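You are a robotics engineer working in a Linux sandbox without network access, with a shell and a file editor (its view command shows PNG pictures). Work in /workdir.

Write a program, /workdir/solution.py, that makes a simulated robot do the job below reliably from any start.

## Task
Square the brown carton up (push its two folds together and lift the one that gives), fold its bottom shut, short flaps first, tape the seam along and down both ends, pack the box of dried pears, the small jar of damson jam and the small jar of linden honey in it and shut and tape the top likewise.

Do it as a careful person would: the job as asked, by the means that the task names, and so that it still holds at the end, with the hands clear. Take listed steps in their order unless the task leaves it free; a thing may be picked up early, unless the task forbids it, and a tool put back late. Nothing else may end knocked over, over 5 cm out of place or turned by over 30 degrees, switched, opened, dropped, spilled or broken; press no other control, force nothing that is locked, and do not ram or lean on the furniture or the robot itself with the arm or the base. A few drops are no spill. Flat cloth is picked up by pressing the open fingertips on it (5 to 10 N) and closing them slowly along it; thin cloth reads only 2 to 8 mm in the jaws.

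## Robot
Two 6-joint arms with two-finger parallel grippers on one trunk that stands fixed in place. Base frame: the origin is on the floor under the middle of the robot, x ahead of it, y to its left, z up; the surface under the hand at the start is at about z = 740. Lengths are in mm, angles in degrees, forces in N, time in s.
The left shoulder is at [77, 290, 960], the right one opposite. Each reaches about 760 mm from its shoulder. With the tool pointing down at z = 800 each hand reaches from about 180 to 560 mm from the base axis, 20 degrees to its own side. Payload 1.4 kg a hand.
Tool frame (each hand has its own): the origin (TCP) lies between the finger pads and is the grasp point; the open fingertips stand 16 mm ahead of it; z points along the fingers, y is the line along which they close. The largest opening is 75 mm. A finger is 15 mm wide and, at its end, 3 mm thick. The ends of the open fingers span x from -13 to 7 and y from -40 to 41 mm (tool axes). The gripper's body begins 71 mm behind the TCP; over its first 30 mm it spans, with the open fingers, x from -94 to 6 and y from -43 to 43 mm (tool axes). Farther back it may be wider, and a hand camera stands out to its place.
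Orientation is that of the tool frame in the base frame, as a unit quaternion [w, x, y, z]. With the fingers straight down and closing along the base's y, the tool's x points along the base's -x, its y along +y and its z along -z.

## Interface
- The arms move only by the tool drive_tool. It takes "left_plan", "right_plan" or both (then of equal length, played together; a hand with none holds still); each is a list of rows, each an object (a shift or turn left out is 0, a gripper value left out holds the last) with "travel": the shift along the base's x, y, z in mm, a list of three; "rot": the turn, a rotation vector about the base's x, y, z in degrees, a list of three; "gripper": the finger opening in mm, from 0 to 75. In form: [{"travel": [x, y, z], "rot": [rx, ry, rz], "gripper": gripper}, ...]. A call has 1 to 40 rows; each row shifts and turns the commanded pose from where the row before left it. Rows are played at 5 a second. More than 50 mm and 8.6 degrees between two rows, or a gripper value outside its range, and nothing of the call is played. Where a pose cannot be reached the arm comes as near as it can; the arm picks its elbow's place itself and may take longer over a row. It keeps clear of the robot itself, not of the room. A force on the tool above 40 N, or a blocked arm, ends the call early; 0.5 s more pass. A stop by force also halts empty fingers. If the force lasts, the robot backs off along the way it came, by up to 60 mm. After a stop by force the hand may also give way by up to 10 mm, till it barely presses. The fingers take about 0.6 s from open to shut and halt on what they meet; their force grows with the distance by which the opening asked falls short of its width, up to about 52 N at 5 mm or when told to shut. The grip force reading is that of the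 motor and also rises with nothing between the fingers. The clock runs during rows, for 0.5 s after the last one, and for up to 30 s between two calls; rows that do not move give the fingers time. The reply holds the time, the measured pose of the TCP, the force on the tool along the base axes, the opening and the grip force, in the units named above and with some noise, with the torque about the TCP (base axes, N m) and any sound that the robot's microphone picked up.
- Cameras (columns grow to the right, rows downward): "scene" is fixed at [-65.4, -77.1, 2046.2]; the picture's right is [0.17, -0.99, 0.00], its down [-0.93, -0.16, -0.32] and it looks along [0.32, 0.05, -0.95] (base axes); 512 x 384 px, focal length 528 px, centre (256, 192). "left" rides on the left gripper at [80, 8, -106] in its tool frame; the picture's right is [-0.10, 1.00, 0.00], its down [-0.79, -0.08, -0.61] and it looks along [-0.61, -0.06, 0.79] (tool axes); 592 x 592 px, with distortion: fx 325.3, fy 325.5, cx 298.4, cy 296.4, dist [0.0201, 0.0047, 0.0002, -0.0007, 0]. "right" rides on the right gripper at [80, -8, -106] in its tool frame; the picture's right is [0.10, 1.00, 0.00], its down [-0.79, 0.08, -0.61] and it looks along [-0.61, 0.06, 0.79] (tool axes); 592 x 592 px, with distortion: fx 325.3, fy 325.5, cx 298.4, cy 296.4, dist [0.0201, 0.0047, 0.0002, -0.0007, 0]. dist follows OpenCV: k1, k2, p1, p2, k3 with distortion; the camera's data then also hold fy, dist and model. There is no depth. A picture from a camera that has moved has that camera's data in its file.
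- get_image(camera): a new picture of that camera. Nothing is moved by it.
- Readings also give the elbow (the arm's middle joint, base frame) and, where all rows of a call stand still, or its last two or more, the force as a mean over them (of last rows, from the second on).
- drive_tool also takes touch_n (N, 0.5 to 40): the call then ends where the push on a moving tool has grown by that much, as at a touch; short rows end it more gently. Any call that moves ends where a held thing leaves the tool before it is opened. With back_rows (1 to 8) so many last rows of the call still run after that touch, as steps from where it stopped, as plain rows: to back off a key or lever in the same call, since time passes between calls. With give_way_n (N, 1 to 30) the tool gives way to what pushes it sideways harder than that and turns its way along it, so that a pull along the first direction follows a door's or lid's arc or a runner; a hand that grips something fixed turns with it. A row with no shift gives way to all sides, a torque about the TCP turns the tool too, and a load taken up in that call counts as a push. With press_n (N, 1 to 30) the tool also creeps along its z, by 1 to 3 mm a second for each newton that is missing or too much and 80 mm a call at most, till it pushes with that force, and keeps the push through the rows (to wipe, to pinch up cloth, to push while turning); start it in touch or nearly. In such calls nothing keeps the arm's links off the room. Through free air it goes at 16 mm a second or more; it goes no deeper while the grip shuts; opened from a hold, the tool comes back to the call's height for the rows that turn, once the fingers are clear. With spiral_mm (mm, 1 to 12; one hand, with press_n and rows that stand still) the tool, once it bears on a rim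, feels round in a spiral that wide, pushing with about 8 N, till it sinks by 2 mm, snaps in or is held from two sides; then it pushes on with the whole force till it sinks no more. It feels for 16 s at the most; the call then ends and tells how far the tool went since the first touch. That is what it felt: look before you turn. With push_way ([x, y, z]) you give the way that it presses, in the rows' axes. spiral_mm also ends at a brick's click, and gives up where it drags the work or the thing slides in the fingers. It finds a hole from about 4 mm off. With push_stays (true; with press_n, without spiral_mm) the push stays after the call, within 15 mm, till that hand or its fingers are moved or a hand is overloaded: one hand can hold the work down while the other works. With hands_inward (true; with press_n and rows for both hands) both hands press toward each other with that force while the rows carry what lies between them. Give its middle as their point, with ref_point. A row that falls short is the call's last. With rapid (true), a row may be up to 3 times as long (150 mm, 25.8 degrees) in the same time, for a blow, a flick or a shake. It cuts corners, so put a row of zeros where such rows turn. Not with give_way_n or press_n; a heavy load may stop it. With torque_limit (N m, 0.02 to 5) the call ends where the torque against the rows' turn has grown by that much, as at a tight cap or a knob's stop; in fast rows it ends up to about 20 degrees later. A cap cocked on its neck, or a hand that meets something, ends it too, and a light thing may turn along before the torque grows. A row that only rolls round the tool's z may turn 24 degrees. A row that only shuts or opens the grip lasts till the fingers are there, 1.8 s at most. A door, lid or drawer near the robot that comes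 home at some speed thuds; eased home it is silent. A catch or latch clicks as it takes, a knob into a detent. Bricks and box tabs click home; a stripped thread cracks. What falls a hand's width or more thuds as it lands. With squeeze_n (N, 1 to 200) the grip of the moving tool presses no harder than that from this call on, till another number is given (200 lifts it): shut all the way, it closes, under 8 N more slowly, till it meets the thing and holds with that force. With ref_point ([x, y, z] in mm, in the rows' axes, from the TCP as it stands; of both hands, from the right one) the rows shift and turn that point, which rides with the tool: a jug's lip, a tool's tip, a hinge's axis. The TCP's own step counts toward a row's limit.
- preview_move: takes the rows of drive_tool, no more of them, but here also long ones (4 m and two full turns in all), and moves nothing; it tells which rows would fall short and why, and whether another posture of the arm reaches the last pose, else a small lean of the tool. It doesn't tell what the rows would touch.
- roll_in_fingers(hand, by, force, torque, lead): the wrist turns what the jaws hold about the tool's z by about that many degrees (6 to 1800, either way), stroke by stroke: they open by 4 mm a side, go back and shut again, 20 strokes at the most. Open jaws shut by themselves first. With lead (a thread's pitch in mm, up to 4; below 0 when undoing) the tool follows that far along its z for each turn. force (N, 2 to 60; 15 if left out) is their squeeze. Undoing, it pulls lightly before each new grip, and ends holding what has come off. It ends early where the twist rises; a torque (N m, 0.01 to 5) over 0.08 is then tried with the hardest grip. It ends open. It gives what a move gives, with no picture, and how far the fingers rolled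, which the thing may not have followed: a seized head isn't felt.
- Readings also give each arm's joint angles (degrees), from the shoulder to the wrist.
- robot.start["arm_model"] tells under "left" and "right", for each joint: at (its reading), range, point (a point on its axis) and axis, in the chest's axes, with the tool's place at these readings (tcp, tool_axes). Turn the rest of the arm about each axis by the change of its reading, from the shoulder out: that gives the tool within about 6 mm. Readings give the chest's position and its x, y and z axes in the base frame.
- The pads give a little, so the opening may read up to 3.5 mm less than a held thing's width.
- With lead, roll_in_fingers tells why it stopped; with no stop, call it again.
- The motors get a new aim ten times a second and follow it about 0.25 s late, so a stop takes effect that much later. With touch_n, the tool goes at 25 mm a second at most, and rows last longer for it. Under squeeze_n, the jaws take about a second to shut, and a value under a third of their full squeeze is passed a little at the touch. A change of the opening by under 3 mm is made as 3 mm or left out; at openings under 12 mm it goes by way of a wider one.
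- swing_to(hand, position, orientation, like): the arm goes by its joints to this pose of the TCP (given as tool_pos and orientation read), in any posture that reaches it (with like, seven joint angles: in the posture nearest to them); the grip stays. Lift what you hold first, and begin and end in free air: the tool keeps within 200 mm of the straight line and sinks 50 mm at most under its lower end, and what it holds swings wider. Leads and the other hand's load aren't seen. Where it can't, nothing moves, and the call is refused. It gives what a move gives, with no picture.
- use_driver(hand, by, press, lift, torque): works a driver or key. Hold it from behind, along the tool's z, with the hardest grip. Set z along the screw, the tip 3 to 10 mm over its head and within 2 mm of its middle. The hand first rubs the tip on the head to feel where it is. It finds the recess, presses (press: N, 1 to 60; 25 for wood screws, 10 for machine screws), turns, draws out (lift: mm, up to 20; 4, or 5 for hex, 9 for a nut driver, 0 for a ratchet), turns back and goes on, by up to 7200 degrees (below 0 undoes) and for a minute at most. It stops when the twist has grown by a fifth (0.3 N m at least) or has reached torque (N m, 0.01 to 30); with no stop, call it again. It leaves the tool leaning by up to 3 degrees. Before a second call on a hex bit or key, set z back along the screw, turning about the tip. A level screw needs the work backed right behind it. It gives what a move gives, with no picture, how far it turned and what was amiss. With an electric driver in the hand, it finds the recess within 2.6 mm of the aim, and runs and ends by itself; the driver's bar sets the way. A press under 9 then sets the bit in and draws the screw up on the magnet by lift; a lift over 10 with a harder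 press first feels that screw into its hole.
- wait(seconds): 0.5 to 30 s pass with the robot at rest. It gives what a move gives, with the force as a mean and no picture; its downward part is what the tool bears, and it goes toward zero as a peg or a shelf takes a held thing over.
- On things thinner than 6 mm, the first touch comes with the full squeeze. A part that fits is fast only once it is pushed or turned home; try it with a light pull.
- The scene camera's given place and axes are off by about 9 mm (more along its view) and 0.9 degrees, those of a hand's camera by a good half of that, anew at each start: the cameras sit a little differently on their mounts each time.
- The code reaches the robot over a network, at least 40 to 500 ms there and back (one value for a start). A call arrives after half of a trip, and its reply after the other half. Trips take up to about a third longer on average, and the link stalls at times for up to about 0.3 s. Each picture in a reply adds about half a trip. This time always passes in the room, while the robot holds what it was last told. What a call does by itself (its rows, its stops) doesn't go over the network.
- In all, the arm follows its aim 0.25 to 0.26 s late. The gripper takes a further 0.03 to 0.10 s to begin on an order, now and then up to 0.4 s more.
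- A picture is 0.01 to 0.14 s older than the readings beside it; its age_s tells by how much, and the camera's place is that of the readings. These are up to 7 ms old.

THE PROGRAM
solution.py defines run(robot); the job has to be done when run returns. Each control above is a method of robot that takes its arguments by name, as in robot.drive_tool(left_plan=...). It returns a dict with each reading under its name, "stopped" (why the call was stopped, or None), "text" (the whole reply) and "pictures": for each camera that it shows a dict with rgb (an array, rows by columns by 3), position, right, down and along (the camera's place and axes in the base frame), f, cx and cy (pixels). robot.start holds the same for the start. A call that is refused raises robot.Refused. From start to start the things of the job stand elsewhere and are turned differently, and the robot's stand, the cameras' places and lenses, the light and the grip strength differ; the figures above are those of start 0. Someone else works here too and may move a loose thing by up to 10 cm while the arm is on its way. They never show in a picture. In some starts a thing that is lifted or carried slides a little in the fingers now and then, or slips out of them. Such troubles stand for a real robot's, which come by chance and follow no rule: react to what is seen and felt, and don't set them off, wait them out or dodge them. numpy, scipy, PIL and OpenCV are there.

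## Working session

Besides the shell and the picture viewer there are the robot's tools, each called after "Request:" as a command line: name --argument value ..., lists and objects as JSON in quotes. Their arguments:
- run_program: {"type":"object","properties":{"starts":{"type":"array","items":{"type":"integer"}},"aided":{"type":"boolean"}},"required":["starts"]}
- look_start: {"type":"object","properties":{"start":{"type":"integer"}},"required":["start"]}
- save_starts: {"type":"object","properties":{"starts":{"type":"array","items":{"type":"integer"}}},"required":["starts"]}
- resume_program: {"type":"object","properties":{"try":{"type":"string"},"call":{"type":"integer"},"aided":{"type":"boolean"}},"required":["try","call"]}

Start 0 reads:
time_s: 0.0
left_tool_pos: [312.2, 116.8, 970.5]
left_orientation: [-0.002, 0.003, 1.0, -0.006]
left_wrist_force: [0.7, -0.4, -0.9]
left_wrist_torque: [-0.01, 0.01, 0.0]
left_opening: 75.1
left_finger_force: 0.0
left_joint angles: [31.5, 16.5, 0.0, 87.7, 75.5, 89.3, 31.0]
left_elbow: [140.9, 250.0, 1213.1]
right_tool_pos: [319.4, -97.2, 969.7]
right_orientation: [0.003, -0.008, 1.0, 0.0]
right_wrist_force: [-0.2, -0.6, -0.8]
right_wrist_torque: [0.04, -0.04, -0.01]
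right_opening: 75.1
right_finger_force: 0.2
right_joint angles: [34.0, 20.3, 0.0, 82.9, 76.5, 90.2, 33.1]
right_elbow: [153.1, -238.1, 1208.1]
chest position: [0.1, 0.1, 960.0]
chest axes: [[1.0, 0.0004, 0.0], [-0.0004, 1.0, 0.0], [0.0, 0.0, 1.0]]
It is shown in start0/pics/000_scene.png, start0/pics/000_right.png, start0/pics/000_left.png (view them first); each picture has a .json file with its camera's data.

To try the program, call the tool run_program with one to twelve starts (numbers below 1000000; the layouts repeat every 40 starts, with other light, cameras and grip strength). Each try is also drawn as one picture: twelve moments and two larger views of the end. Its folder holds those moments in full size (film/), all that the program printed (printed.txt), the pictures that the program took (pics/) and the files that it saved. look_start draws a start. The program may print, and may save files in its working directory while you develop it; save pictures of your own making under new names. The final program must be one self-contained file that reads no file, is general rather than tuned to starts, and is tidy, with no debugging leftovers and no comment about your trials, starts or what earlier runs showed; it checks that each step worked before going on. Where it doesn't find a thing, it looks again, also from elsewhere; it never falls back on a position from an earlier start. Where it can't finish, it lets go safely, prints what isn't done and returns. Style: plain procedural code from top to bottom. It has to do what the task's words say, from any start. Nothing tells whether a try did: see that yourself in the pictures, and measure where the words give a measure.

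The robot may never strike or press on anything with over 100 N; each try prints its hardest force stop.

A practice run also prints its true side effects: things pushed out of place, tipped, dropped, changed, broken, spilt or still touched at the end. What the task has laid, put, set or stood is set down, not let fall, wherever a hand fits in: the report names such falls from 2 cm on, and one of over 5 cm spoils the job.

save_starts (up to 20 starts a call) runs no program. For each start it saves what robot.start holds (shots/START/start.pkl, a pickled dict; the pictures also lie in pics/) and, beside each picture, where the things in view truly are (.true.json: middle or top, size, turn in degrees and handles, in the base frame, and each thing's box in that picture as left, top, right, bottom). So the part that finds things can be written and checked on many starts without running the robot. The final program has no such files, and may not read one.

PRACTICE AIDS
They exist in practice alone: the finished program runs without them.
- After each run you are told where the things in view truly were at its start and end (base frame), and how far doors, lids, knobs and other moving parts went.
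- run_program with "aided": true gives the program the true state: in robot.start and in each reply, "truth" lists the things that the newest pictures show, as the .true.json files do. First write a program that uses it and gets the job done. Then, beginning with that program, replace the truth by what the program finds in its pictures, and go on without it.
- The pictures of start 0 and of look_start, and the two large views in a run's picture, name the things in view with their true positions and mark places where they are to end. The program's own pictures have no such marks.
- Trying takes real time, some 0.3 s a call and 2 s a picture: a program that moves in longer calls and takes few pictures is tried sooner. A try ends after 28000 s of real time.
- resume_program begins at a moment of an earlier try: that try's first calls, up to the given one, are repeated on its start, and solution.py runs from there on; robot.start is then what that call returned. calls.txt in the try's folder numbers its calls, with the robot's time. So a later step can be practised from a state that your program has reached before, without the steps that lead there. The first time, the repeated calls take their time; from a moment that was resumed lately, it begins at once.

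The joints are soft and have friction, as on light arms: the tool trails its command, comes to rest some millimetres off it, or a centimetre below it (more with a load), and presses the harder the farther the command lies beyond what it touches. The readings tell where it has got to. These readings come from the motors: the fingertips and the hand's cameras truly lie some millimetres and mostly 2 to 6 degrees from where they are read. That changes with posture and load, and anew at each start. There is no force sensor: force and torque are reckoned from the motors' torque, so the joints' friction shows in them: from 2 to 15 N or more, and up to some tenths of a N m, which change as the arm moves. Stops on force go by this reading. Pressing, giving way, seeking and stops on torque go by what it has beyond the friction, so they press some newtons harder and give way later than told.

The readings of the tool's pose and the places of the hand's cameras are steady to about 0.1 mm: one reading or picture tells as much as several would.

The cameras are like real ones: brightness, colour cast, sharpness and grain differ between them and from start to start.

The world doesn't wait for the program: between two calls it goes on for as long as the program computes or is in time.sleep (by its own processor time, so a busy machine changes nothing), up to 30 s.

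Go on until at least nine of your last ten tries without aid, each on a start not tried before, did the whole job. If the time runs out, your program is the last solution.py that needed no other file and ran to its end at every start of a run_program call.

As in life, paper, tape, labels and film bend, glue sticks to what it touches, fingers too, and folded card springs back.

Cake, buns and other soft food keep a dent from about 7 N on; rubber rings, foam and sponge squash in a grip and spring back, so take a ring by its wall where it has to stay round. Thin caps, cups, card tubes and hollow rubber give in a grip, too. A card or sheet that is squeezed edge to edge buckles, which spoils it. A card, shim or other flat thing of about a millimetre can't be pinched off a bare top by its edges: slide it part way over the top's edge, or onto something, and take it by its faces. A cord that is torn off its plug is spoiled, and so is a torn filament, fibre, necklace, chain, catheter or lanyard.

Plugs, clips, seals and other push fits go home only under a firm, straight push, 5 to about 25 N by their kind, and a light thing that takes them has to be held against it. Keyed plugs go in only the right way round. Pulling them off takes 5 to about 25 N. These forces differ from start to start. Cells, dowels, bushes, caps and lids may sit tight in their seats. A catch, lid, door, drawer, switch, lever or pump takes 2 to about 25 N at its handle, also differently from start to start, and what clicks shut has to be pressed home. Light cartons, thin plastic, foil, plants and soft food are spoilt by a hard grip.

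```bash
cd /workdir; ls -laR . | head -50; cat start0/pics/*.json; nproc; free -g; python3 -V; pip list 2>/dev/null | head -50
```

```text
.:
total 16
drwxr-xr-x  4 agent agent 4096 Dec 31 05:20 .
drwxr-xr-x 22 root  root  4096 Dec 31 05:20 ..
drwxr-xr-x  2 agent agent 4096 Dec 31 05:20 pics
drwxr-xr-x  3 agent agent 4096 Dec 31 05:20 start0

./pics:
total 8
drwxr-xr-x 2 agent agent 4096 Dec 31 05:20 .
drwxr-xr-x 4 agent agent 4096 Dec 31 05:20 ..

./start0:
total 12
drwxr-xr-x 3 agent agent 4096 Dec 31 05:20 .
drwxr-xr-x 4 agent agent 4096 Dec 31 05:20 ..
drwxr-xr-x 2 agent agent 4096 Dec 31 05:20 pics

./start0/pics:
total 1180
drwxr-xr-x 2 agent agent   4096 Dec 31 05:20 .
drwxr-xr-x 3 agent agent   4096 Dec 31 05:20 ..
-rw-r--r-- 1 agent agent    273 Jan  1  1970 000_left.json
-rw-r--r-- 1 agent agent 444101 Jan  1  1970 000_left.png
-rw-r--r-- 1 agent agent    275 Jan  1  1970 000_right.json
-rw-r--r-- 1 agent agent 469419 Jan  1  1970 000_right.png
-rw-r--r-- 1 agent agent    195 Jan  1  1970 000_scene.json
-rw-r--r-- 1 agent agent 269034 Jan  1  1970 000_scene.png
{"position": [231.8, 126.2, 1076.2], "right": [0.106, 0.9943, -0.0114], "down": [0.7884, -0.077, 0.6105], "along": [0.6061, -0.0737, -0.792], "f": 325.3, "cx": 298.4, "cy": 296.4, "fy": 325.5, "dist": [0.0201, 0.0047, 0.0002, -0.0007, 0], "model": "radial", "age_s": 0.053}{"position": [238.5, -106.4, 1075.4], "right": [-0.1127, 0.9936, 0.0006], "down": [0.7815, 0.0882, 0.6177], "along": [0.6137, 0.0701, -0.7864], "f": 325.3, "cx": 298.4, "cy": 296.4, "fy": 325.5, "dist": [0.0201, 0.0047, 0.0002, -0.0007, 0], "model": "radial", "age_s": 0.048}{"position": [-65.4, -77.1, 2046.2], "right": [0.1678, -0.9858, 0.0], "down": [-0.9333, -0.1589, -0.3219], "along": [0.3174, 0.054, -0.9468], "f": 527.5, "cx": 256.0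, "cy": 192.0, "age_s": 0.072}2
               total        used        free      shared  buff/cache   available
Mem:               3           0           3           0           0           3
Swap:              0           0           0
Python 3.13.15
```

View /workdir/start0/pics/000_scene.png

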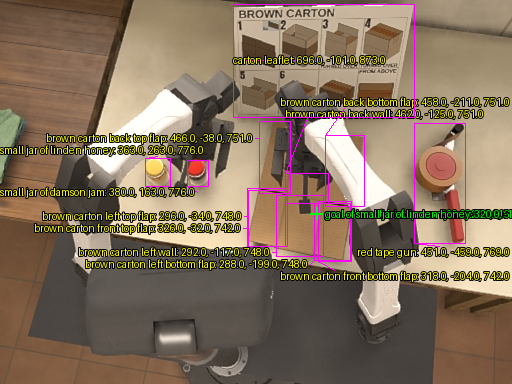

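View /workdir/start0/pics/000_right.png

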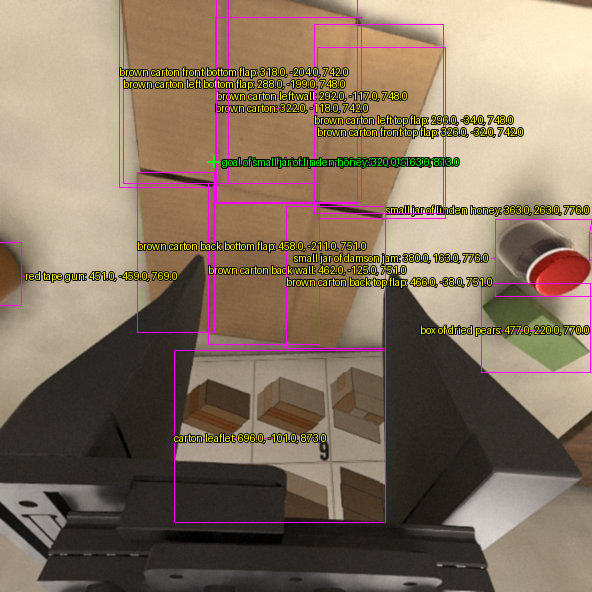

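View /workdir/start0/pics/000_left.png

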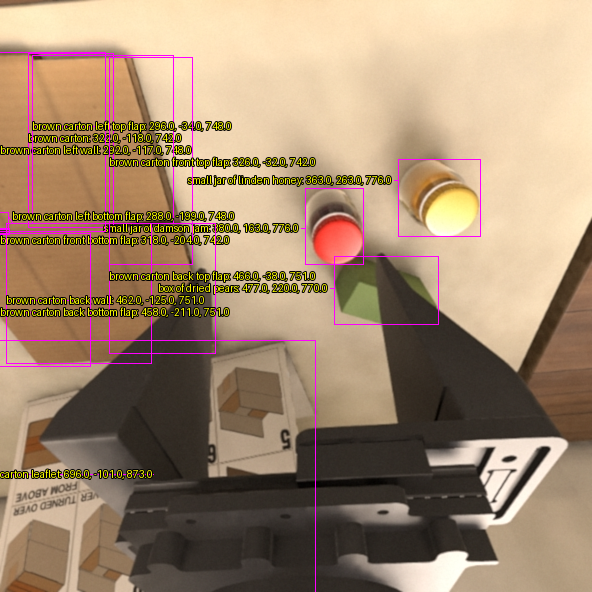

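Request:
save_starts --starts '[0,1,2,3,4,5,6,7,8,9,10,11,12,13,14,15,16,17,18,19]'

```text
shots/0: start.pkl, pics/000_scene.true.json, pics/000_right.true.json, pics/000_left.true.json
shots/1: start.pkl, pics/000_scene.true.json, pics/000_right.true.json, pics/000_left.true.json
shots/2: start.pkl, pics/000_scene.true.json, pics/000_right.true.json, pics/000_left.true.json
shots/3: start.pkl, pics/000_scene.true.json, pics/000_right.true.json, pics/000_left.true.json
shots/4: start.pkl, pics/000_scene.true.json, pics/000_right.true.json, pics/000_left.true.json
shots/5: start.pkl, pics/000_scene.true.json, pics/000_right.true.json, pics/000_left.true.json
shots/6: start.pkl, pics/000_scene.true.json, pics/000_right.true.json, pics/000_left.true.json
shots/7: start.pkl, pics/000_scene.true.json, pics/000_right.true.json, pics/000_left.true.json
shots/8: start.pkl, pics/000_scene.true.json, pics/000_right.true.json, pics/000_left.true.json
shots/9: start.pkl, pics/000_scene.true.json, pics/000_right.true.json, pics/000_left.true.json
shots/10: start.pkl, pics/000_scene.true.json, pics/000_right.true.json, pics/000_left.true.json
shots/11: start.pkl, pics/000_scene.true.json, pics/000_right.true.json, pics/000_left.true.json
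shots/12: start.pkl, pics/000_scene.true.json, pics/000_right.true.json, pics/000_left.true.json
shots/13: start.pkl, pics/000_scene.true.json, pics/000_right.true.json, pics/000_left.true.json
shots/14: start.pkl, pics/000_scene.true.json, pics/000_right.true.json, pics/000_left.true.json
shots/15: start.pkl, pics/000_scene.true.json, pics/000_right.true.json, pics/000_left.true.json
shots/16: start.pkl, pics/000_scene.true.json, pics/000_right.true.json, pics/000_left.true.json
shots/17: start.pkl, pics/000_scene.true.json, pics/000_right.true.json, pics/000_left.true.json
shots/18: start.pkl, pics/000_scene.true.json, pics/000_right.true.json, pics/000_left.true.json
shots/19: start.pkl, pics/000_scene.true.json, pics/000_right.true.json, pics/000_left.true.json
```

```bash
cd /workdir; ls shots/0 shots/0/pics; cat shots/0/pics/000_scene.true.json | python3 -c "
import json,sys
d=json.load(sys.stdin)
print(type(d))
for t in (d if isinstance(d,list) else d.items()): print(t)
"; python3 -c "
import pickle
d=pickle.load(open('shots/0/start.pkl','rb'))
for k,v in d.items():
    if k=='pictures':
        for c,p in v.items(): print(c,{a:(b if a!='rgb' else b.shape) for a,b in p.items()})
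    else: print(k,':',v)
"; python3 -c "
import numpy, scipy, cv2, PIL
print(numpy.__version__, scipy.__version__, cv2.__version__, PIL.__version__)
for m in ['matplotlib','torch','sklearn','skimage','mujoco','numba']:
    try:
        __import__(m); print(m,'ok')
    except Exception as e: print(m,'no')
"; which gcc g++ cc
```

```text
shots/0:
pics
start.pkl

shots/0/pics:
000_left.json
000_left.png
000_left.true.json
000_right.json
000_right.png
000_right.true.json
000_scene.json
000_scene.png
000_scene.true.json
<class 'dict'>
('time_s', 0.0)
('things', [{'name': 'brown carton', 'centre': [322.0, -118.0, 742.0], 'size': [200.0, 101.0, 4.0], 'yaw': -3.0, 'tilt': 0, 'foot_top_z': [740.0, 743.0]}, {'name': 'box of dried pears', 'centre': [477.0, 220.0, 770.0], 'size': [100.0, 45.0, 60.0], 'yaw': 63.0, 'tilt': 0, 'foot_top_z': [740.0, 800.0]}, {'name': 'brown carton inside', 'top': [320.0, -163.0, 813.0], 'size': [188.0, 128.0], 'yaw': -3.0}, {'name': 'small jar of damson jam', 'centre': [380.0, 163.0, 776.0], 'size': [54.0, 54.0, 72.0], 'yaw': 171.0, 'tilt': 0, 'foot_top_z': [740.0, 812.0], 'box': [187, 160, 208, 186]}, {'name': 'small jar of linden honey', 'centre': [363.0, 263.0, 776.0], 'size': [54.0, 54.0, 72.0], 'yaw': 80.0, 'tilt': 0, 'foot_top_z': [740.0, 812.0], 'box': [145, 158, 170, 186]}, {'name': 'brown carton left wall', 'centre': [292.0, -117.0, 748.0], 'moves': 'turns', 'axis': [-0.05, -1.0, 0.0], 'pivot': [362.0, -120.0, 749.0], 'now': 2.0, 'shut_open': [90.0, 0.0], 'box': [276, 195, 323, 256]}, {'name': 'brown carton left top flap', 'centre': [296.0, -34.0, 748.0], 'handles': [[298.0, -7.0, 748.0]], 'moves': 'turns', 'axis': [-1.0, 0.05, -0.03], 'pivot': [295.0, -70.0, 748.0], 'now': 0.0, 'shut_open': [90.0, 0.0], 'box': [248, 190, 287, 246]}, {'name':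 'brown carton front top flap', 'centre': [326.0, -32.0, 742.0], 'handles': [[328.0, -5.0, 742.0]], 'moves': 'turns', 'axis': [1.0, -0.05, 0.0], 'pivot': [325.0, -67.0, 742.0], 'now': 0.0, 'shut_open': [90.0, 0.0], 'box': [247, 188, 285, 246]}, {'name': 'brown carton left bottom flap', 'centre': [288.0, -199.0, 748.0], 'handles': [[309.0, -227.0, 749.0]], 'moves': 'turns', 'axis': [1.0, -0.05, 0.03], 'pivot': [290.0, -163.0, 748.0], 'now': 0.0, 'shut_open': [90.0, 0.0], 'box': [314, 203, 350, 260]}, {'name': 'brown carton front bottom flap', 'centre': [318.0, -204.0, 742.0], 'handles': [[285.0, -230.0, 742.0]], 'moves': 'turns', 'axis': [-1.0, 0.05, 0.0], 'pivot': [320.0, -169.0, 742.0], 'now': 0.0, 'shut_open': [90.0, 0.0], 'box': [318, 201, 351, 261]}, {'name': 'brown carton back wall', 'centre': [462.0, -125.0, 751.0], 'moves': 'turns', 'axis': [-0.05, -1.0, 0.0], 'pivot': [562.0, -129.0, 749.0], 'now': 178.0, 'shut_open': [90.0, 0.0], 'box': [285, 173, 328, 203]}, {'name': 'brown carton back top flap', 'centre': [466.0, -38.0, 751.0], 'handles': [[468.0, -11.0, 751.0]], 'moves': 'turns', 'axis': [-1.0, 0.05, 0.0], 'pivot': [465.0, -74.0, 751.0], 'now': 0.0, 'shut_open': [90.0, 0.0], 'box': [259, 121, 290, 193]}, {'name': 'brown carton back bottom flap', 'centre': [458.0, -211.0, 751.0], 'handles': [[489.0, -240.0, 751.0]], 'moves': 'turns', 'axis': [1.0, -0.05, 0.0], 'pivot': [460.0, -175.0, 751.0], 'now': 0.0, 'shut_open': [90.0, 0.0], 'box': [325, 135, 364, 206]}, {'name': 'carton leaflet', 'centre': [696.0, -101.0, 873.0], 'size': [420.0, 193.0, 265.0], 'yaw': -80.0, 'tilt': 0, 'foot_top_z': [740.0, 1005.0], 'box': [233, 4, 414, 117]}, {'name': 'red tape gun', 'centre': [451.0, -459.0, 769.0], 'size': [307.0, 125.0, 58.0], 'yaw': 10.0, 'tilt': 0, 'foot_top_z': [740.0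, 798.0], 'handles': [[362.0, -493.0, 769.0]], 'box': [414, 123, 465, 243]}])
stopped : None
text : time_s: 0.0
left_tool_pos: [312.2, 116.8, 970.5]
left_orientation: [-0.002, 0.003, 1.0, -0.006]
left_wrist_force: [0.7, -0.4, -0.9]
left_wrist_torque: [-0.01, 0.01, 0.0]
left_opening: 75.1
left_finger_force: 0.0
left_joint angles: [31.5, 16.5, 0.0, 87.7, 75.5, 89.3, 31.0]
left_elbow: [140.9, 250.0, 1213.1]
right_tool_pos: [319.4, -97.2, 969.7]
right_orientation: [0.003, -0.008, 1.0, 0.0]
right_wrist_force: [-0.2, -0.6, -0.8]
right_wrist_torque: [0.04, -0.04, -0.01]
right_opening: 75.1
right_finger_force: 0.2
right_joint angles: [34.0, 20.3, 0.0, 82.9, 76.5, 90.2, 33.1]
right_elbow: [153.1, -238.1, 1208.1]
chest position: [0.1, 0.1, 960.0]
chest axes: [[1.0, 0.0004, 0.0], [-0.0004, 1.0, 0.0], [0.0, 0.0, 1.0]]
time_s : 0.0
left_tool_pos : [312.2, 116.8, 970.5]
left_orientation : [-0.002, 0.003, 1.0, -0.006]
left_wrist_force : [0.7, -0.4, -0.9]
left_wrist_torque : [-0.01, 0.01, 0.0]
left_opening : 75.1
left_finger_force : 0.0
left_joint angles : [31.5, 16.5, 0.0, 87.7, 75.5, 89.3, 31.0]
left_elbow : [140.9, 250.0, 1213.1]
right_tool_pos : [319.4, -97.2, 969.7]
right_orientation : [0.003, -0.008, 1.0, 0.0]
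right_wrist_force : [-0.2, -0.6, -0.8]
right_wrist_torque : [0.04, -0.04, -0.01]
right_opening : 75.1
right_finger_force : 0.2
right_joint angles : [34.0, 20.3, 0.0, 82.9, 76.5, 90.2, 33.1]
right_elbow : [153.1, -238.1, 1208.1]
chest position : [0.1, 0.1, 960.0]
chest axes : [[1.0, 0.0004, 0.0], [-0.0004, 1.0, 0.0], [0.0, 0.0, 1.0]]
scene {'position': array([ -65.4,  -77.1, 2046.2]), 'right': array([ 0.1678, -0.9858,  0.    ]), 'down': array([-0.9333, -0.1589, -0.3219]), 'along': array([ 0.3174,  0.054 , -0.9468]), 'f': 527.5, 'cx': 256.0, 'cy': 192.0, 'age_s': 0.072, 'rgb': (384, 512, 3)}
right {'position': array([ 238.5, -106.4, 1075.4]), 'right': array([-1.127e-01,  9.936e-01,  6.000e-04]), 'down': array([0.7815, 0.0882, 0.6177]), 'along': array([ 0.6137,  0.0701, -0.7864]), 'f': 325.3, 'cx': 298.4, 'cy': 296.4, 'fy': 325.5, 'dist': array([ 0.0201,  0.0047,  0.0002, -0.0007,  0.    ]), 'model': 'radial', 'age_s': 0.048, 'rgb': (592, 592, 3)}
left {'position': array([ 231.8,  126.2, 1076.2]), 'right': array([ 0.106 ,  0.9943, -0.0114]), 'down': array([ 0.7884, -0.077 ,  0.6105]), 'along': array([ 0.6061, -0.0737, -0.792 ]), 'f': 325.3, 'cx': 298.4, 'cy': 296.4, 'fy': 325.5, 'dist': array([ 0.0201,  0.0047,  0.0002, -0.0007,  0.    ]), 'model': 'radial', 'age_s': 0.053, 'rgb': (592, 592, 3)}
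arm_model : {'left': {'at': [31.45, 16.54, 0.0, 87.73, 75.49, 89.3, 31.0], 'range': [[-148.0, 173.0], [-88.0, 118.0], [0.0, 0.0], [2.0, 175.0], [-88.0, 88.0], [2.0, 178.0], [-118.0, 118.0]], 'point': [[60.0, 300.0, -40.9], [77.0, 289.5, 0.0], [77.0, 289.5, 0.0], [141.2, 250.3, 253.1], [356.3, 118.7, 250.8], [390.3, 98.0, 177.0], [356.5, 118.1, 141.5]], 'axis': [[0.0, 0.0, -1.0], [0.5218, 0.8531, 0.0], [0.0, 0.0, 0.0], [0.5218, 0.8531, 0.0], [0.5218, 0.8531, 0.0], [0.853, -0.5218, 0.0043], [0.0027, 0.0127, 0.9999]], 'slides': [False, False, False, False, False, False, False], 'tcp': [312.2, 116.8, 10.7], 'tool_axes': [[-1.0, 0.0079, 0.0026], [0.0079, 0.9999, -0.0127], [-0.0027, -0.0127, -0.9999]]}, 'right': {'at': [33.96, 20.27, 0.0, 82.92, 76.45, 90.25, 33.06], 'range': [[-148.0, 173.0], [-88.0, 118.0], [0.0, 0.0], [2.0, 175.0], [-88.0, 88.0], [2.0, 178.0], [-118.0, 118.0]], 'point': [[60.0, -300.0, -40.9], [76.6, -288.8, 0.0], [76.6, -288.8, 0.0], [152.4, -237.7, 247.7], [361.6, -96.8, 250.2], [394.8, -74.5, 176.4], [362.3, -96.6, 140.9]], 'axis': [[0.0, 0.0, 1.0], [-0.5587, 0.8294, 0.0], [0.0, 0.0, 0.0], [-0.5587, 0.8294, 0.0], [-0.5587, 0.8294, 0.0], [-0.8294, -0.5587, -0.0063], [0.0076, -0.0001, -1.0]], 'slides': [False, False, False, False, False, False, False], 'tcp': [319.3, -97.3, 9.6], 'tool_axes': [[-0.9998, -0.0158, -0.0076], [-0.0158, 0.9999, -0.0002], [0.0076, -0.0001, -1.0]]}}
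2.3.5 1.16.1 4.12.0 12.3.0
matplotlib no
torch no
sklearn no
skimage no
mujoco ok
numba nowhich: no gcc in (/usr/local/sbin:/usr/local/bin:/usr/sbin:/usr/bin:/sbin:/bin)
which: no g++ in (/usr/local/sbin:/usr/local/bin:/usr/sbin:/usr/bin:/sbin:/bin)
which: no cc in (/usr/local/sbin:/usr/local/bin:/usr/sbin:/usr/bin:/sbin:/bin)
```

```bash
cd /workdir; mkdir -p tmp; cat > tmp/mont.py <<'E'
import sys,cv2,numpy as np
def mont(files,out,cols=3,scale=1.0,labels=None):
    ims=[cv2.imread(f) if isinstance(f,str) else f for f in files]
    ims=[cv2.resize(i,None,fx=scale,fy=scale,interpolation=cv2.INTER_AREA if scale<1 else cv2.INTER_CUBIC) for i in ims]
    h=max(i.shape[0] for i in ims);w=max(i.shape[1] for i in ims)
    rows=(len(ims)+cols-1)//cols
    M=np.zeros((rows*h,cols*w,3),np.uint8)
    for k,i in enumerate(ims):
        i=i.copy()
        l=labels[k] if labels else (files[k][-28:] if isinstance(files[k],str) else str(k))
        cv2.putText(i,l,(3,14),0,0.45,(0,0,0),3);cv2.putText(i,l,(3,14),0,0.45,(0,255,255),1)
        M[k//cols*h:k//cols*h+i.shape[0],k%cols*w:k%cols*w+i.shape[1]]=i
    cv2.imwrite(out,M)
if __name__=='__main__':
    mont(sys.argv[4:],sys.argv[1],int(sys.argv[2]),float(sys.argv[3]))
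E
python3 tmp/mont.py tmp/m.png 3 1.0 $(for i in 0 1 2 3 4 5 6 7 8 9 10 11; do echo shots/$i/pics/000_scene.png; done)
python3 -c "
import json
for s in range(20):
    T={}
    for c in ['scene','left','right']:
        for t in json.load(open(f'shots/{s}/pics/000_{c}.true.json'))['things']: T[t['name']]=t
    print(s)
    for n,t in T.items():
        if 'size' in t: print('   ',n,t.get('centre',t.get('top')),t['size'],t['yaw'],t.get('handles',''))
"
```

```text
0
    brown carton [322.0, -118.0, 742.0] [200.0, 101.0, 4.0] -3.0 
    box of dried pears [477.0, 220.0, 770.0] [100.0, 45.0, 60.0] 63.0 
    brown carton inside [320.0, -163.0, 813.0] [188.0, 128.0] -3.0 
    small jar of damson jam [380.0, 163.0, 776.0] [54.0, 54.0, 72.0] 171.0 
    small jar of linden honey [363.0, 263.0, 776.0] [54.0, 54.0, 72.0] 80.0 
    carton leaflet [696.0, -101.0, 873.0] [420.0, 193.0, 265.0] -80.0 
    red tape gun [451.0, -459.0, 769.0] [307.0, 125.0, 58.0] 10.0 [[362.0, -493.0, 769.0]]
1
    brown carton [446.0, -31.0, 742.0] [200.0, 101.0, 4.0] -75.0 
    box of dried pears [648.0, 197.0, 770.0] [100.0, 45.0, 60.0] -98.0 
    brown carton inside [403.0, -43.0, 813.0] [188.0, 128.0] -75.0 
    small jar of damson jam [620.0, 29.0, 776.0] [54.0, 54.0, 72.0] 70.0 
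    small jar of linden honey [533.0, 219.0, 776.0] [54.0, 54.0, 72.0] -125.0 
2
    brown carton [303.0, -167.0, 742.0] [200.0, 101.0, 4.0] -74.0 
    box of dried pears [481.0, 174.0, 770.0] [100.0, 45.0, 60.0] -117.0 
    brown carton inside [260.0, -180.0, 813.0] [188.0, 128.0] -74.0 
    small jar of damson jam [334.0, 103.0, 776.0] [54.0, 54.0, 72.0] -139.0 
    small jar of linden honey [562.0, -18.0, 776.0] [54.0, 54.0, 72.0] -33.0 
    folded green t-shirt [377.0, 690.0, 771.0] [189.0, 229.0, 21.0] -89.0 
    folded blue t-shirt [380.0, 694.0, 750.0] [189.0, 229.0, 21.0] -91.0 
    red tape gun [418.0, -563.0, 769.0] [307.0, 125.0, 58.0] 21.0 [[336.0, -612.0, 769.0]]
3
    brown carton [350.0, -147.0, 742.0] [200.0, 101.0, 4.0] -71.0 
    box of dried pears [268.0, 94.0, 770.0] [100.0, 45.0, 60.0] -90.0 
    brown carton inside [308.0, -162.0, 813.0] [188.0, 128.0] -71.0 
    small jar of damson jam [443.0, 121.0, 776.0] [54.0, 54.0, 72.0] -108.0 
    small jar of linden honey [417.0, 27.0, 776.0] [54.0, 54.0, 72.0] 139.0 
    folded green t-shirt [377.0, 690.0, 771.0] [189.0, 229.0, 21.0] -89.0 
    folded blue t-shirt [380.0, 694.0, 750.0] [189.0, 229.0, 21.0] -91.0 
    red tape gun [401.0, -527.0, 769.0] [307.0, 125.0, 58.0] 16.0 [[315.0, -569.0, 769.0]]
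4
    brown carton [523.0, -143.0, 742.0] [200.0, 101.0, 4.0] -105.0 
    box of dried pears [673.0, 13.0, 770.0] [100.0, 45.0, 60.0] -91.0 
    brown carton inside [480.0, -131.0, 813.0] [188.0, 128.0] -105.0 
    small jar of damson jam [579.0, 44.0, 776.0] [54.0, 54.0, 72.0] 55.0 
    small jar of linden honey [430.0, 24.0, 776.0] [54.0, 54.0, 72.0] -134.0 
    folded green t-shirt [527.0, 640.0, 771.0] [189.0, 229.0, 21.0] -89.0 
    folded blue t-shirt [530.0, 645.0, 750.0] [189.0, 229.0, 21.0] -91.0 
5
    brown carton [378.0, -231.0, 742.0] [200.0, 101.0, 4.0] -99.0 
    box of dried pears [614.0, 20.0, 770.0] [100.0, 45.0, 60.0] 104.0 
    brown carton inside [334.0, -223.0, 813.0] [188.0, 128.0] -99.0 
    small jar of damson jam [474.0, -70.0, 776.0] [54.0, 54.0, 72.0] 139.0 
    small jar of linden honey [370.0, 62.0, 776.0] [54.0, 54.0, 72.0] 175.0 
    folded green t-shirt [427.0, 590.0, 771.0] [189.0, 229.0, 21.0] -89.0 
    folded blue t-shirt [430.0, 595.0, 750.0] [189.0, 229.0, 21.0] -91.0 
6
    brown carton [547.0, -95.0, 742.0] [200.0, 101.0, 4.0] -107.0 
    box of dried pears [335.0, -14.0, 770.0] [100.0, 45.0, 60.0] -51.0 
    brown carton inside [504.0, -82.0, 813.0] [188.0, 128.0] -107.0 
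    small jar of damson jam [499.0, 252.0, 776.0] [54.0, 54.0, 72.0] 87.0 
    small jar of linden honey [302.0, 138.0, 776.0] [54.0, 54.0, 72.0] 73.0 
7
    box of dried pears [562.0, 67.0, 770.0] [100.0, 45.0, 60.0] -156.0 
    brown carton inside [483.0, -165.0, 813.0] [188.0, 128.0] -121.0 
    small jar of damson jam [403.0, -20.0, 776.0] [54.0, 54.0, 72.0] -113.0 
    small jar of linden honey [437.0, 141.0, 776.0] [54.0, 54.0, 72.0] 146.0 
    folded green t-shirt [427.0, 640.0, 771.0] [189.0, 229.0, 21.0] -89.0 
    folded blue t-shirt [430.0, 644.0, 750.0] [189.0, 229.0, 21.0] -91.0 
8
    brown carton [440.0, -29.0, 742.0] [200.0, 101.0, 4.0] -86.0 
    box of dried pears [616.0, 217.0, 770.0] [100.0, 45.0, 60.0] 36.0 
    brown carton inside [396.0, -32.0, 813.0] [188.0, 128.0] -86.0 
    small jar of damson jam [384.0, 267.0, 776.0] [54.0, 54.0, 72.0] -138.0 
    small jar of linden honey [500.0, 174.0, 776.0] [54.0, 54.0, 72.0] -139.0 
9
    brown carton [428.0, -277.0, 742.0] [200.0, 101.0, 4.0] -106.0 
    box of dried pears [387.0, 136.0, 770.0] [100.0, 45.0, 60.0] -24.0 
    brown carton inside [385.0, -264.0, 813.0] [188.0, 128.0] -106.0 
    small jar of damson jam [369.0, 47.0, 776.0] [54.0, 54.0, 72.0] -90.0 
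    small jar of linden honey [519.0, -49.0, 776.0] [54.0, 54.0, 72.0] -52.0 
    folded green t-shirt [377.0, 640.0, 771.0] [189.0, 229.0, 21.0] -89.0 
    folded blue t-shirt [380.0, 644.0, 750.0] [189.0, 229.0, 21.0] -91.0 
10
    brown carton [501.0, -150.0, 742.0] [200.0, 101.0, 4.0] -41.0 
    box of dried pears [529.0, 256.0, 770.0] [100.0, 45.0, 60.0] 144.0 
    brown carton inside [471.0, -184.0, 813.0] [188.0, 128.0] -41.0 
    small jar of damson jam [353.0, 96.0, 776.0] [54.0, 54.0, 72.0] 94.0 
    small jar of linden honey [546.0, 64.0, 776.0] [54.0, 54.0, 72.0] 143.0 
11
    brown carton [354.0, -98.0, 742.0] [200.0, 101.0, 4.0] -139.0 
    box of dried pears [453.0, 167.0, 770.0] [100.0, 45.0, 60.0] 57.0 
    brown carton inside [325.0, -64.0, 813.0] [188.0, 128.0] -139.0 
    small jar of damson jam [347.0, 149.0, 776.0] [54.0, 54.0, 72.0] -115.0 
    small jar of linden honey [240.0, 175.0, 776.0] [54.0, 54.0, 72.0] -166.0 
    red tape gun [372.0, -410.0, 769.0] [307.0, 125.0, 58.0] 23.0 [[292.0, -462.0, 769.0]]
12
    brown carton [520.0, -94.0, 742.0] [200.0, 101.0, 4.0] -101.0 
    box of dried pears [531.0, 217.0, 770.0] [100.0, 45.0, 60.0] 70.0 
    brown carton inside [476.0, -86.0, 813.0] [188.0, 128.0] -101.0 
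    small jar of damson jam [394.0, 151.0, 776.0] [54.0, 54.0, 72.0] -3.0 
    small jar of linden honey [517.0, 110.0, 776.0] [54.0, 54.0, 72.0] -107.0 
    red tape gun [497.0, -446.0, 769.0] [307.0, 125.0, 58.0] 32.0 [[427.0, -510.0, 769.0]]
13
    brown carton [415.0, -145.0, 742.0] [200.0, 101.0, 4.0] -4.0 
    box of dried pears [614.0, 228.0, 770.0] [100.0, 45.0, 60.0] 126.0 
    brown carton inside [412.0, -189.0, 813.0] [188.0, 128.0] -4.0 
    small jar of damson jam [387.0, 84.0, 776.0] [54.0, 54.0, 72.0] 5.0 
    small jar of linden honey [531.0, 111.0, 776.0] [54.0, 54.0, 72.0] -128.0 
    folded green t-shirt [477.0, 740.0, 771.0] [189.0, 229.0, 21.0] -89.0 
    red tape gun [577.0, -496.0, 769.0] [307.0, 125.0, 58.0] 5.0 [[486.0, -522.0, 769.0]]
14
    brown carton [476.0, -127.0, 742.0] [200.0, 101.0, 4.0] -111.0 
    box of dried pears [642.0, 37.0, 770.0] [100.0, 45.0, 60.0] 82.0 
    brown carton inside [435.0, -110.0, 813.0] [188.0, 128.0] -111.0 
    small jar of damson jam [476.0, 79.0, 776.0] [54.0, 54.0, 72.0] 10.0 
    small jar of linden honey [360.0, 221.0, 776.0] [54.0, 54.0, 72.0] 145.0 
    folded green t-shirt [477.0, 690.0, 771.0] [189.0, 229.0, 21.0] -89.0 
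    folded blue t-shirt [480.0, 694.0, 750.0] [189.0, 229.0, 21.0] -91.0 
15
    brown carton [485.0, -130.0, 742.0] [200.0, 101.0, 4.0] -103.0 
    box of dried pears [590.0, 85.0, 770.0] [100.0, 45.0, 60.0] -172.0 
    brown carton inside [441.0, -119.0, 813.0] [188.0, 128.0] -103.0 
    small jar of damson jam [345.0, 151.0, 776.0] [54.0, 54.0, 72.0] -158.0 
    small jar of linden honey [436.0, 150.0, 776.0] [54.0, 54.0, 72.0] 79.0 
16
    box of dried pears [673.0, 39.0, 770.0] [100.0, 45.0, 60.0] -23.0 
    brown carton inside [541.0, -253.0, 813.0] [188.0, 128.0] -128.0 
    small jar of damson jam [499.0, -45.0, 776.0] [54.0, 54.0, 72.0] 69.0 
    small jar of linden honey [589.0, -78.0, 776.0] [54.0, 54.0, 72.0] -34.0 
17
    brown carton [440.0, -113.0, 742.0] [200.0, 101.0, 4.0] -105.0 
    box of dried pears [401.0, 171.0, 770.0] [100.0, 45.0, 60.0] -69.0 
    brown carton inside [397.0, -102.0, 813.0] [188.0, 128.0] -105.0 
    small jar of damson jam [236.0, 20.0, 776.0] [54.0, 54.0, 72.0] 177.0 
    small jar of linden honey [221.0, 231.0, 776.0] [54.0, 54.0, 72.0] 170.0 
18
    box of dried pears [626.0, 114.0, 770.0] [100.0, 45.0, 60.0] 89.0 
    brown carton inside [535.0, -144.0, 813.0] [188.0, 128.0] -140.0 
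    small jar of damson jam [530.0, 220.0, 776.0] [54.0, 54.0, 72.0] -69.0 
    small jar of linden honey [536.0, 120.0, 776.0] [54.0, 54.0, 72.0] 13.0 
    folded green t-shirt [477.0, 690.0, 771.0] [189.0, 229.0, 21.0] -89.0 
    folded blue t-shirt [480.0, 695.0, 750.0] [189.0, 229.0, 21.0] -91.0 
19
    brown carton [412.0, -222.0, 742.0] [200.0, 101.0, 4.0] -100.0 
    box of dried pears [540.0, 95.0, 770.0] [100.0, 45.0, 60.0] -105.0 
    brown carton inside [368.0, -215.0, 813.0] [188.0, 128.0] -100.0 
    small jar of damson jam [383.0, -42.0, 776.0] [54.0, 54.0, 72.0] 65.0 
    small jar of linden honey [267.0, 50.0, 776.0] [54.0, 54.0, 72.0] 132.0 
    red tape gun [409.0, -576.0, 769.0] [307.0, 125.0, 58.0] 10.0 [[320.0, -609.0, 769.0]]
```

View /workdir/tmp/m.png

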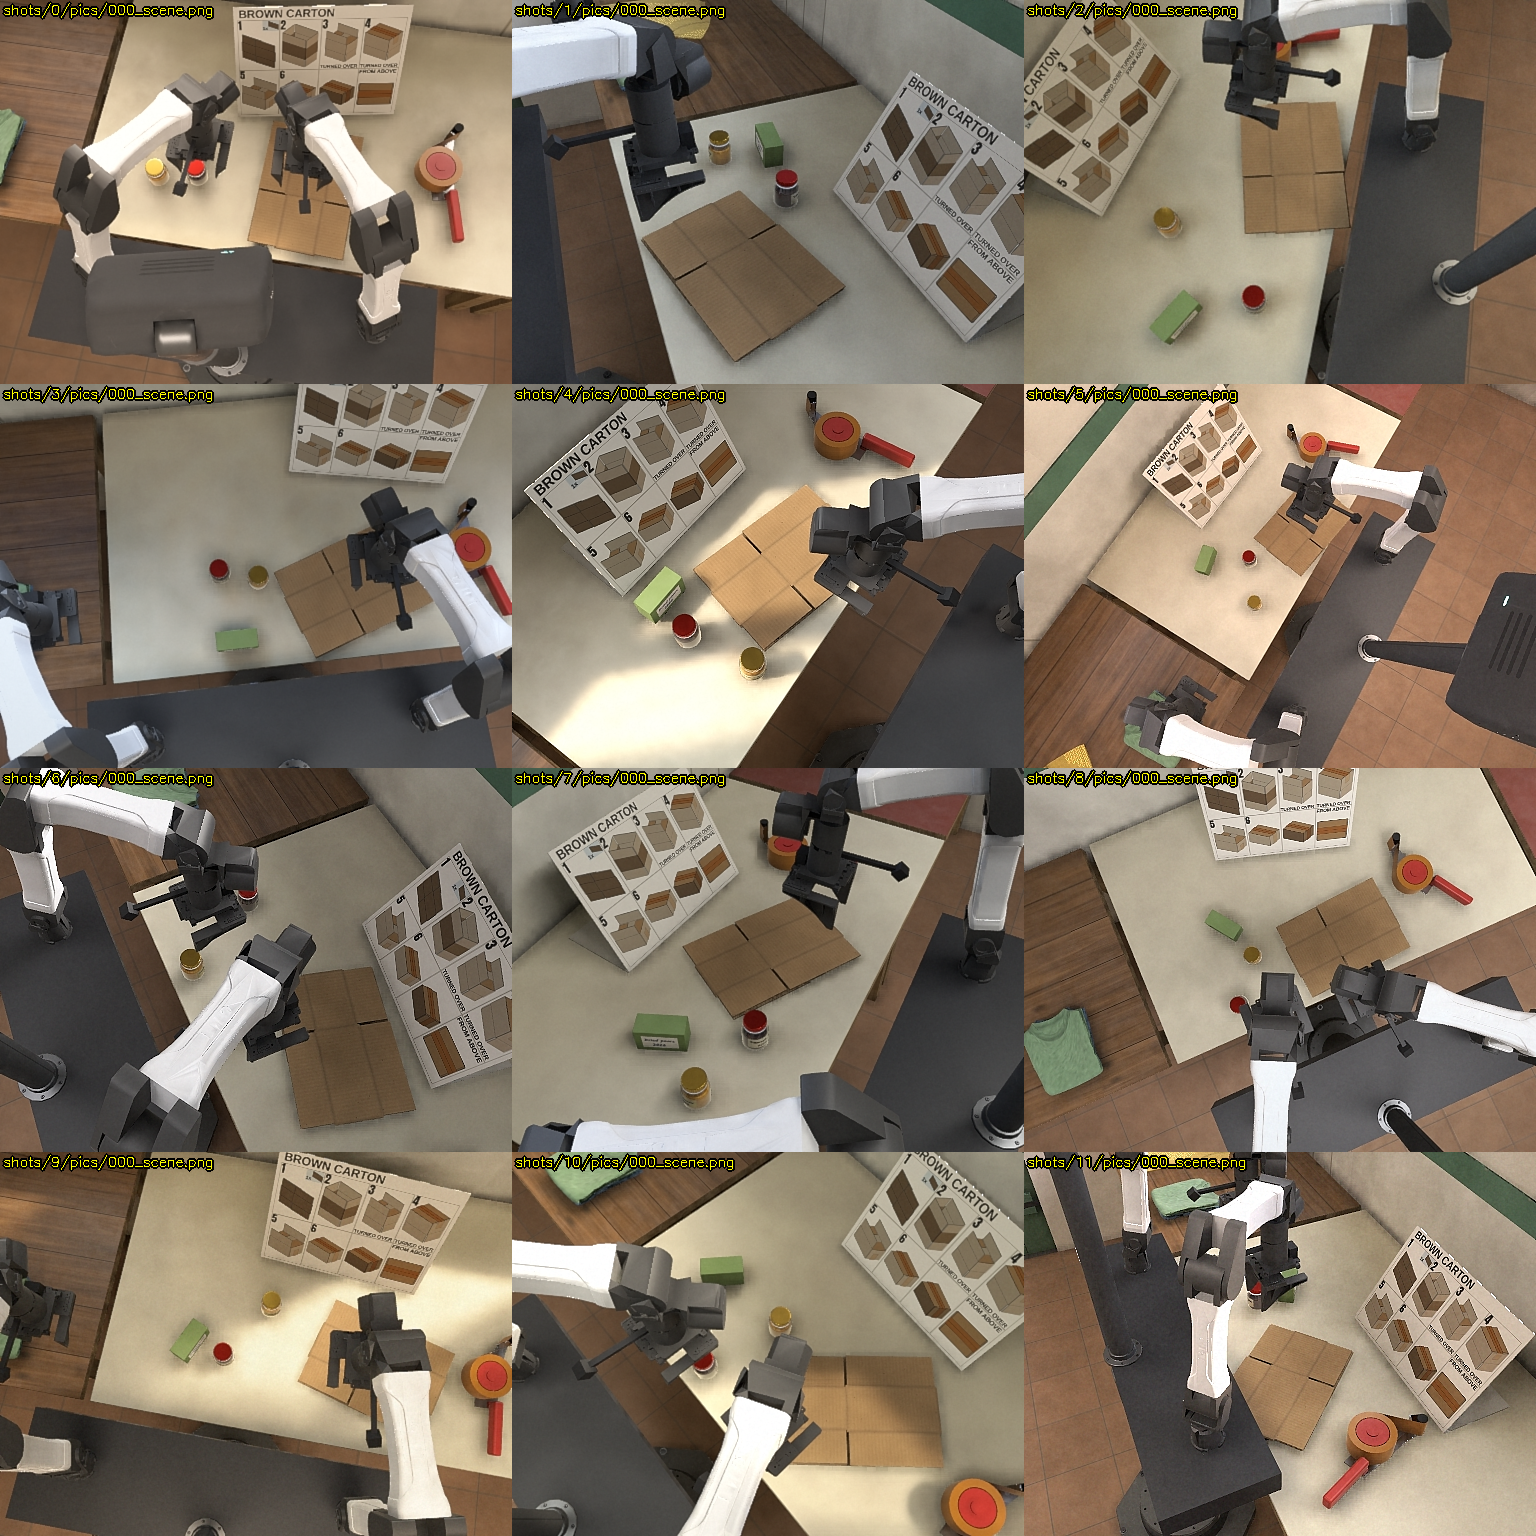

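Request:
save_starts --starts '[20,21,22,23,24,25,26,27,28,29,30,31,32,33,34,35,36,37,38,39]'

```text
shots/20: start.pkl, pics/000_scene.true.json, pics/000_right.true.json, pics/000_left.true.json
shots/21: start.pkl, pics/000_scene.true.json, pics/000_right.true.json, pics/000_left.true.json
shots/22: start.pkl, pics/000_scene.true.json, pics/000_right.true.json, pics/000_left.true.json
shots/23: start.pkl, pics/000_scene.true.json, pics/000_right.true.json, pics/000_left.true.json
shots/24: start.pkl, pics/000_scene.true.json, pics/000_right.true.json, pics/000_left.true.json
shots/25: start.pkl, pics/000_scene.true.json, pics/000_right.true.json, pics/000_left.true.json
shots/26: start.pkl, pics/000_scene.true.json, pics/000_right.true.json, pics/000_left.true.json
shots/27: start.pkl, pics/000_scene.true.json, pics/000_right.true.json, pics/000_left.true.json
shots/28: start.pkl, pics/000_scene.true.json, pics/000_right.true.json, pics/000_left.true.json
shots/29: start.pkl, pics/000_scene.true.json, pics/000_right.true.json, pics/000_left.true.json
shots/30: start.pkl, pics/000_scene.true.json, pics/000_right.true.json, pics/000_left.true.json
shots/31: start.pkl, pics/000_scene.true.json, pics/000_right.true.json, pics/000_left.true.json
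shots/32: start.pkl, pics/000_scene.true.json, pics/000_right.true.json, pics/000_left.true.json
shots/33: start.pkl, pics/000_scene.true.json, pics/000_right.true.json, pics/000_left.true.json
shots/34: start.pkl, pics/000_scene.true.json, pics/000_right.true.json, pics/000_left.true.json
shots/35: start.pkl, pics/000_scene.true.json, pics/000_right.true.json, pics/000_left.true.json
shots/36: start.pkl, pics/000_scene.true.json, pics/000_right.true.json, pics/000_left.true.json
shots/37: start.pkl, pics/000_scene.true.json, pics/000_right.true.json, pics/000_left.true.json
shots/38: start.pkl, pics/000_scene.true.json, pics/000_right.true.json, pics/000_left.true.json
shots/39: start.pkl, pics/000_scene.true.json, pics/000_right.true.json, pics/000_left.true.json
```

```bash
cd /workdir; python3 -c "
import cv2
im=cv2.imread('shots/4/pics/000_scene.png')
cv2.imwrite('tmp/a.png',cv2.resize(im,None,fx=3,fy=3,interpolation=cv2.INTER_CUBIC))
"
```

```text
(no output)
```

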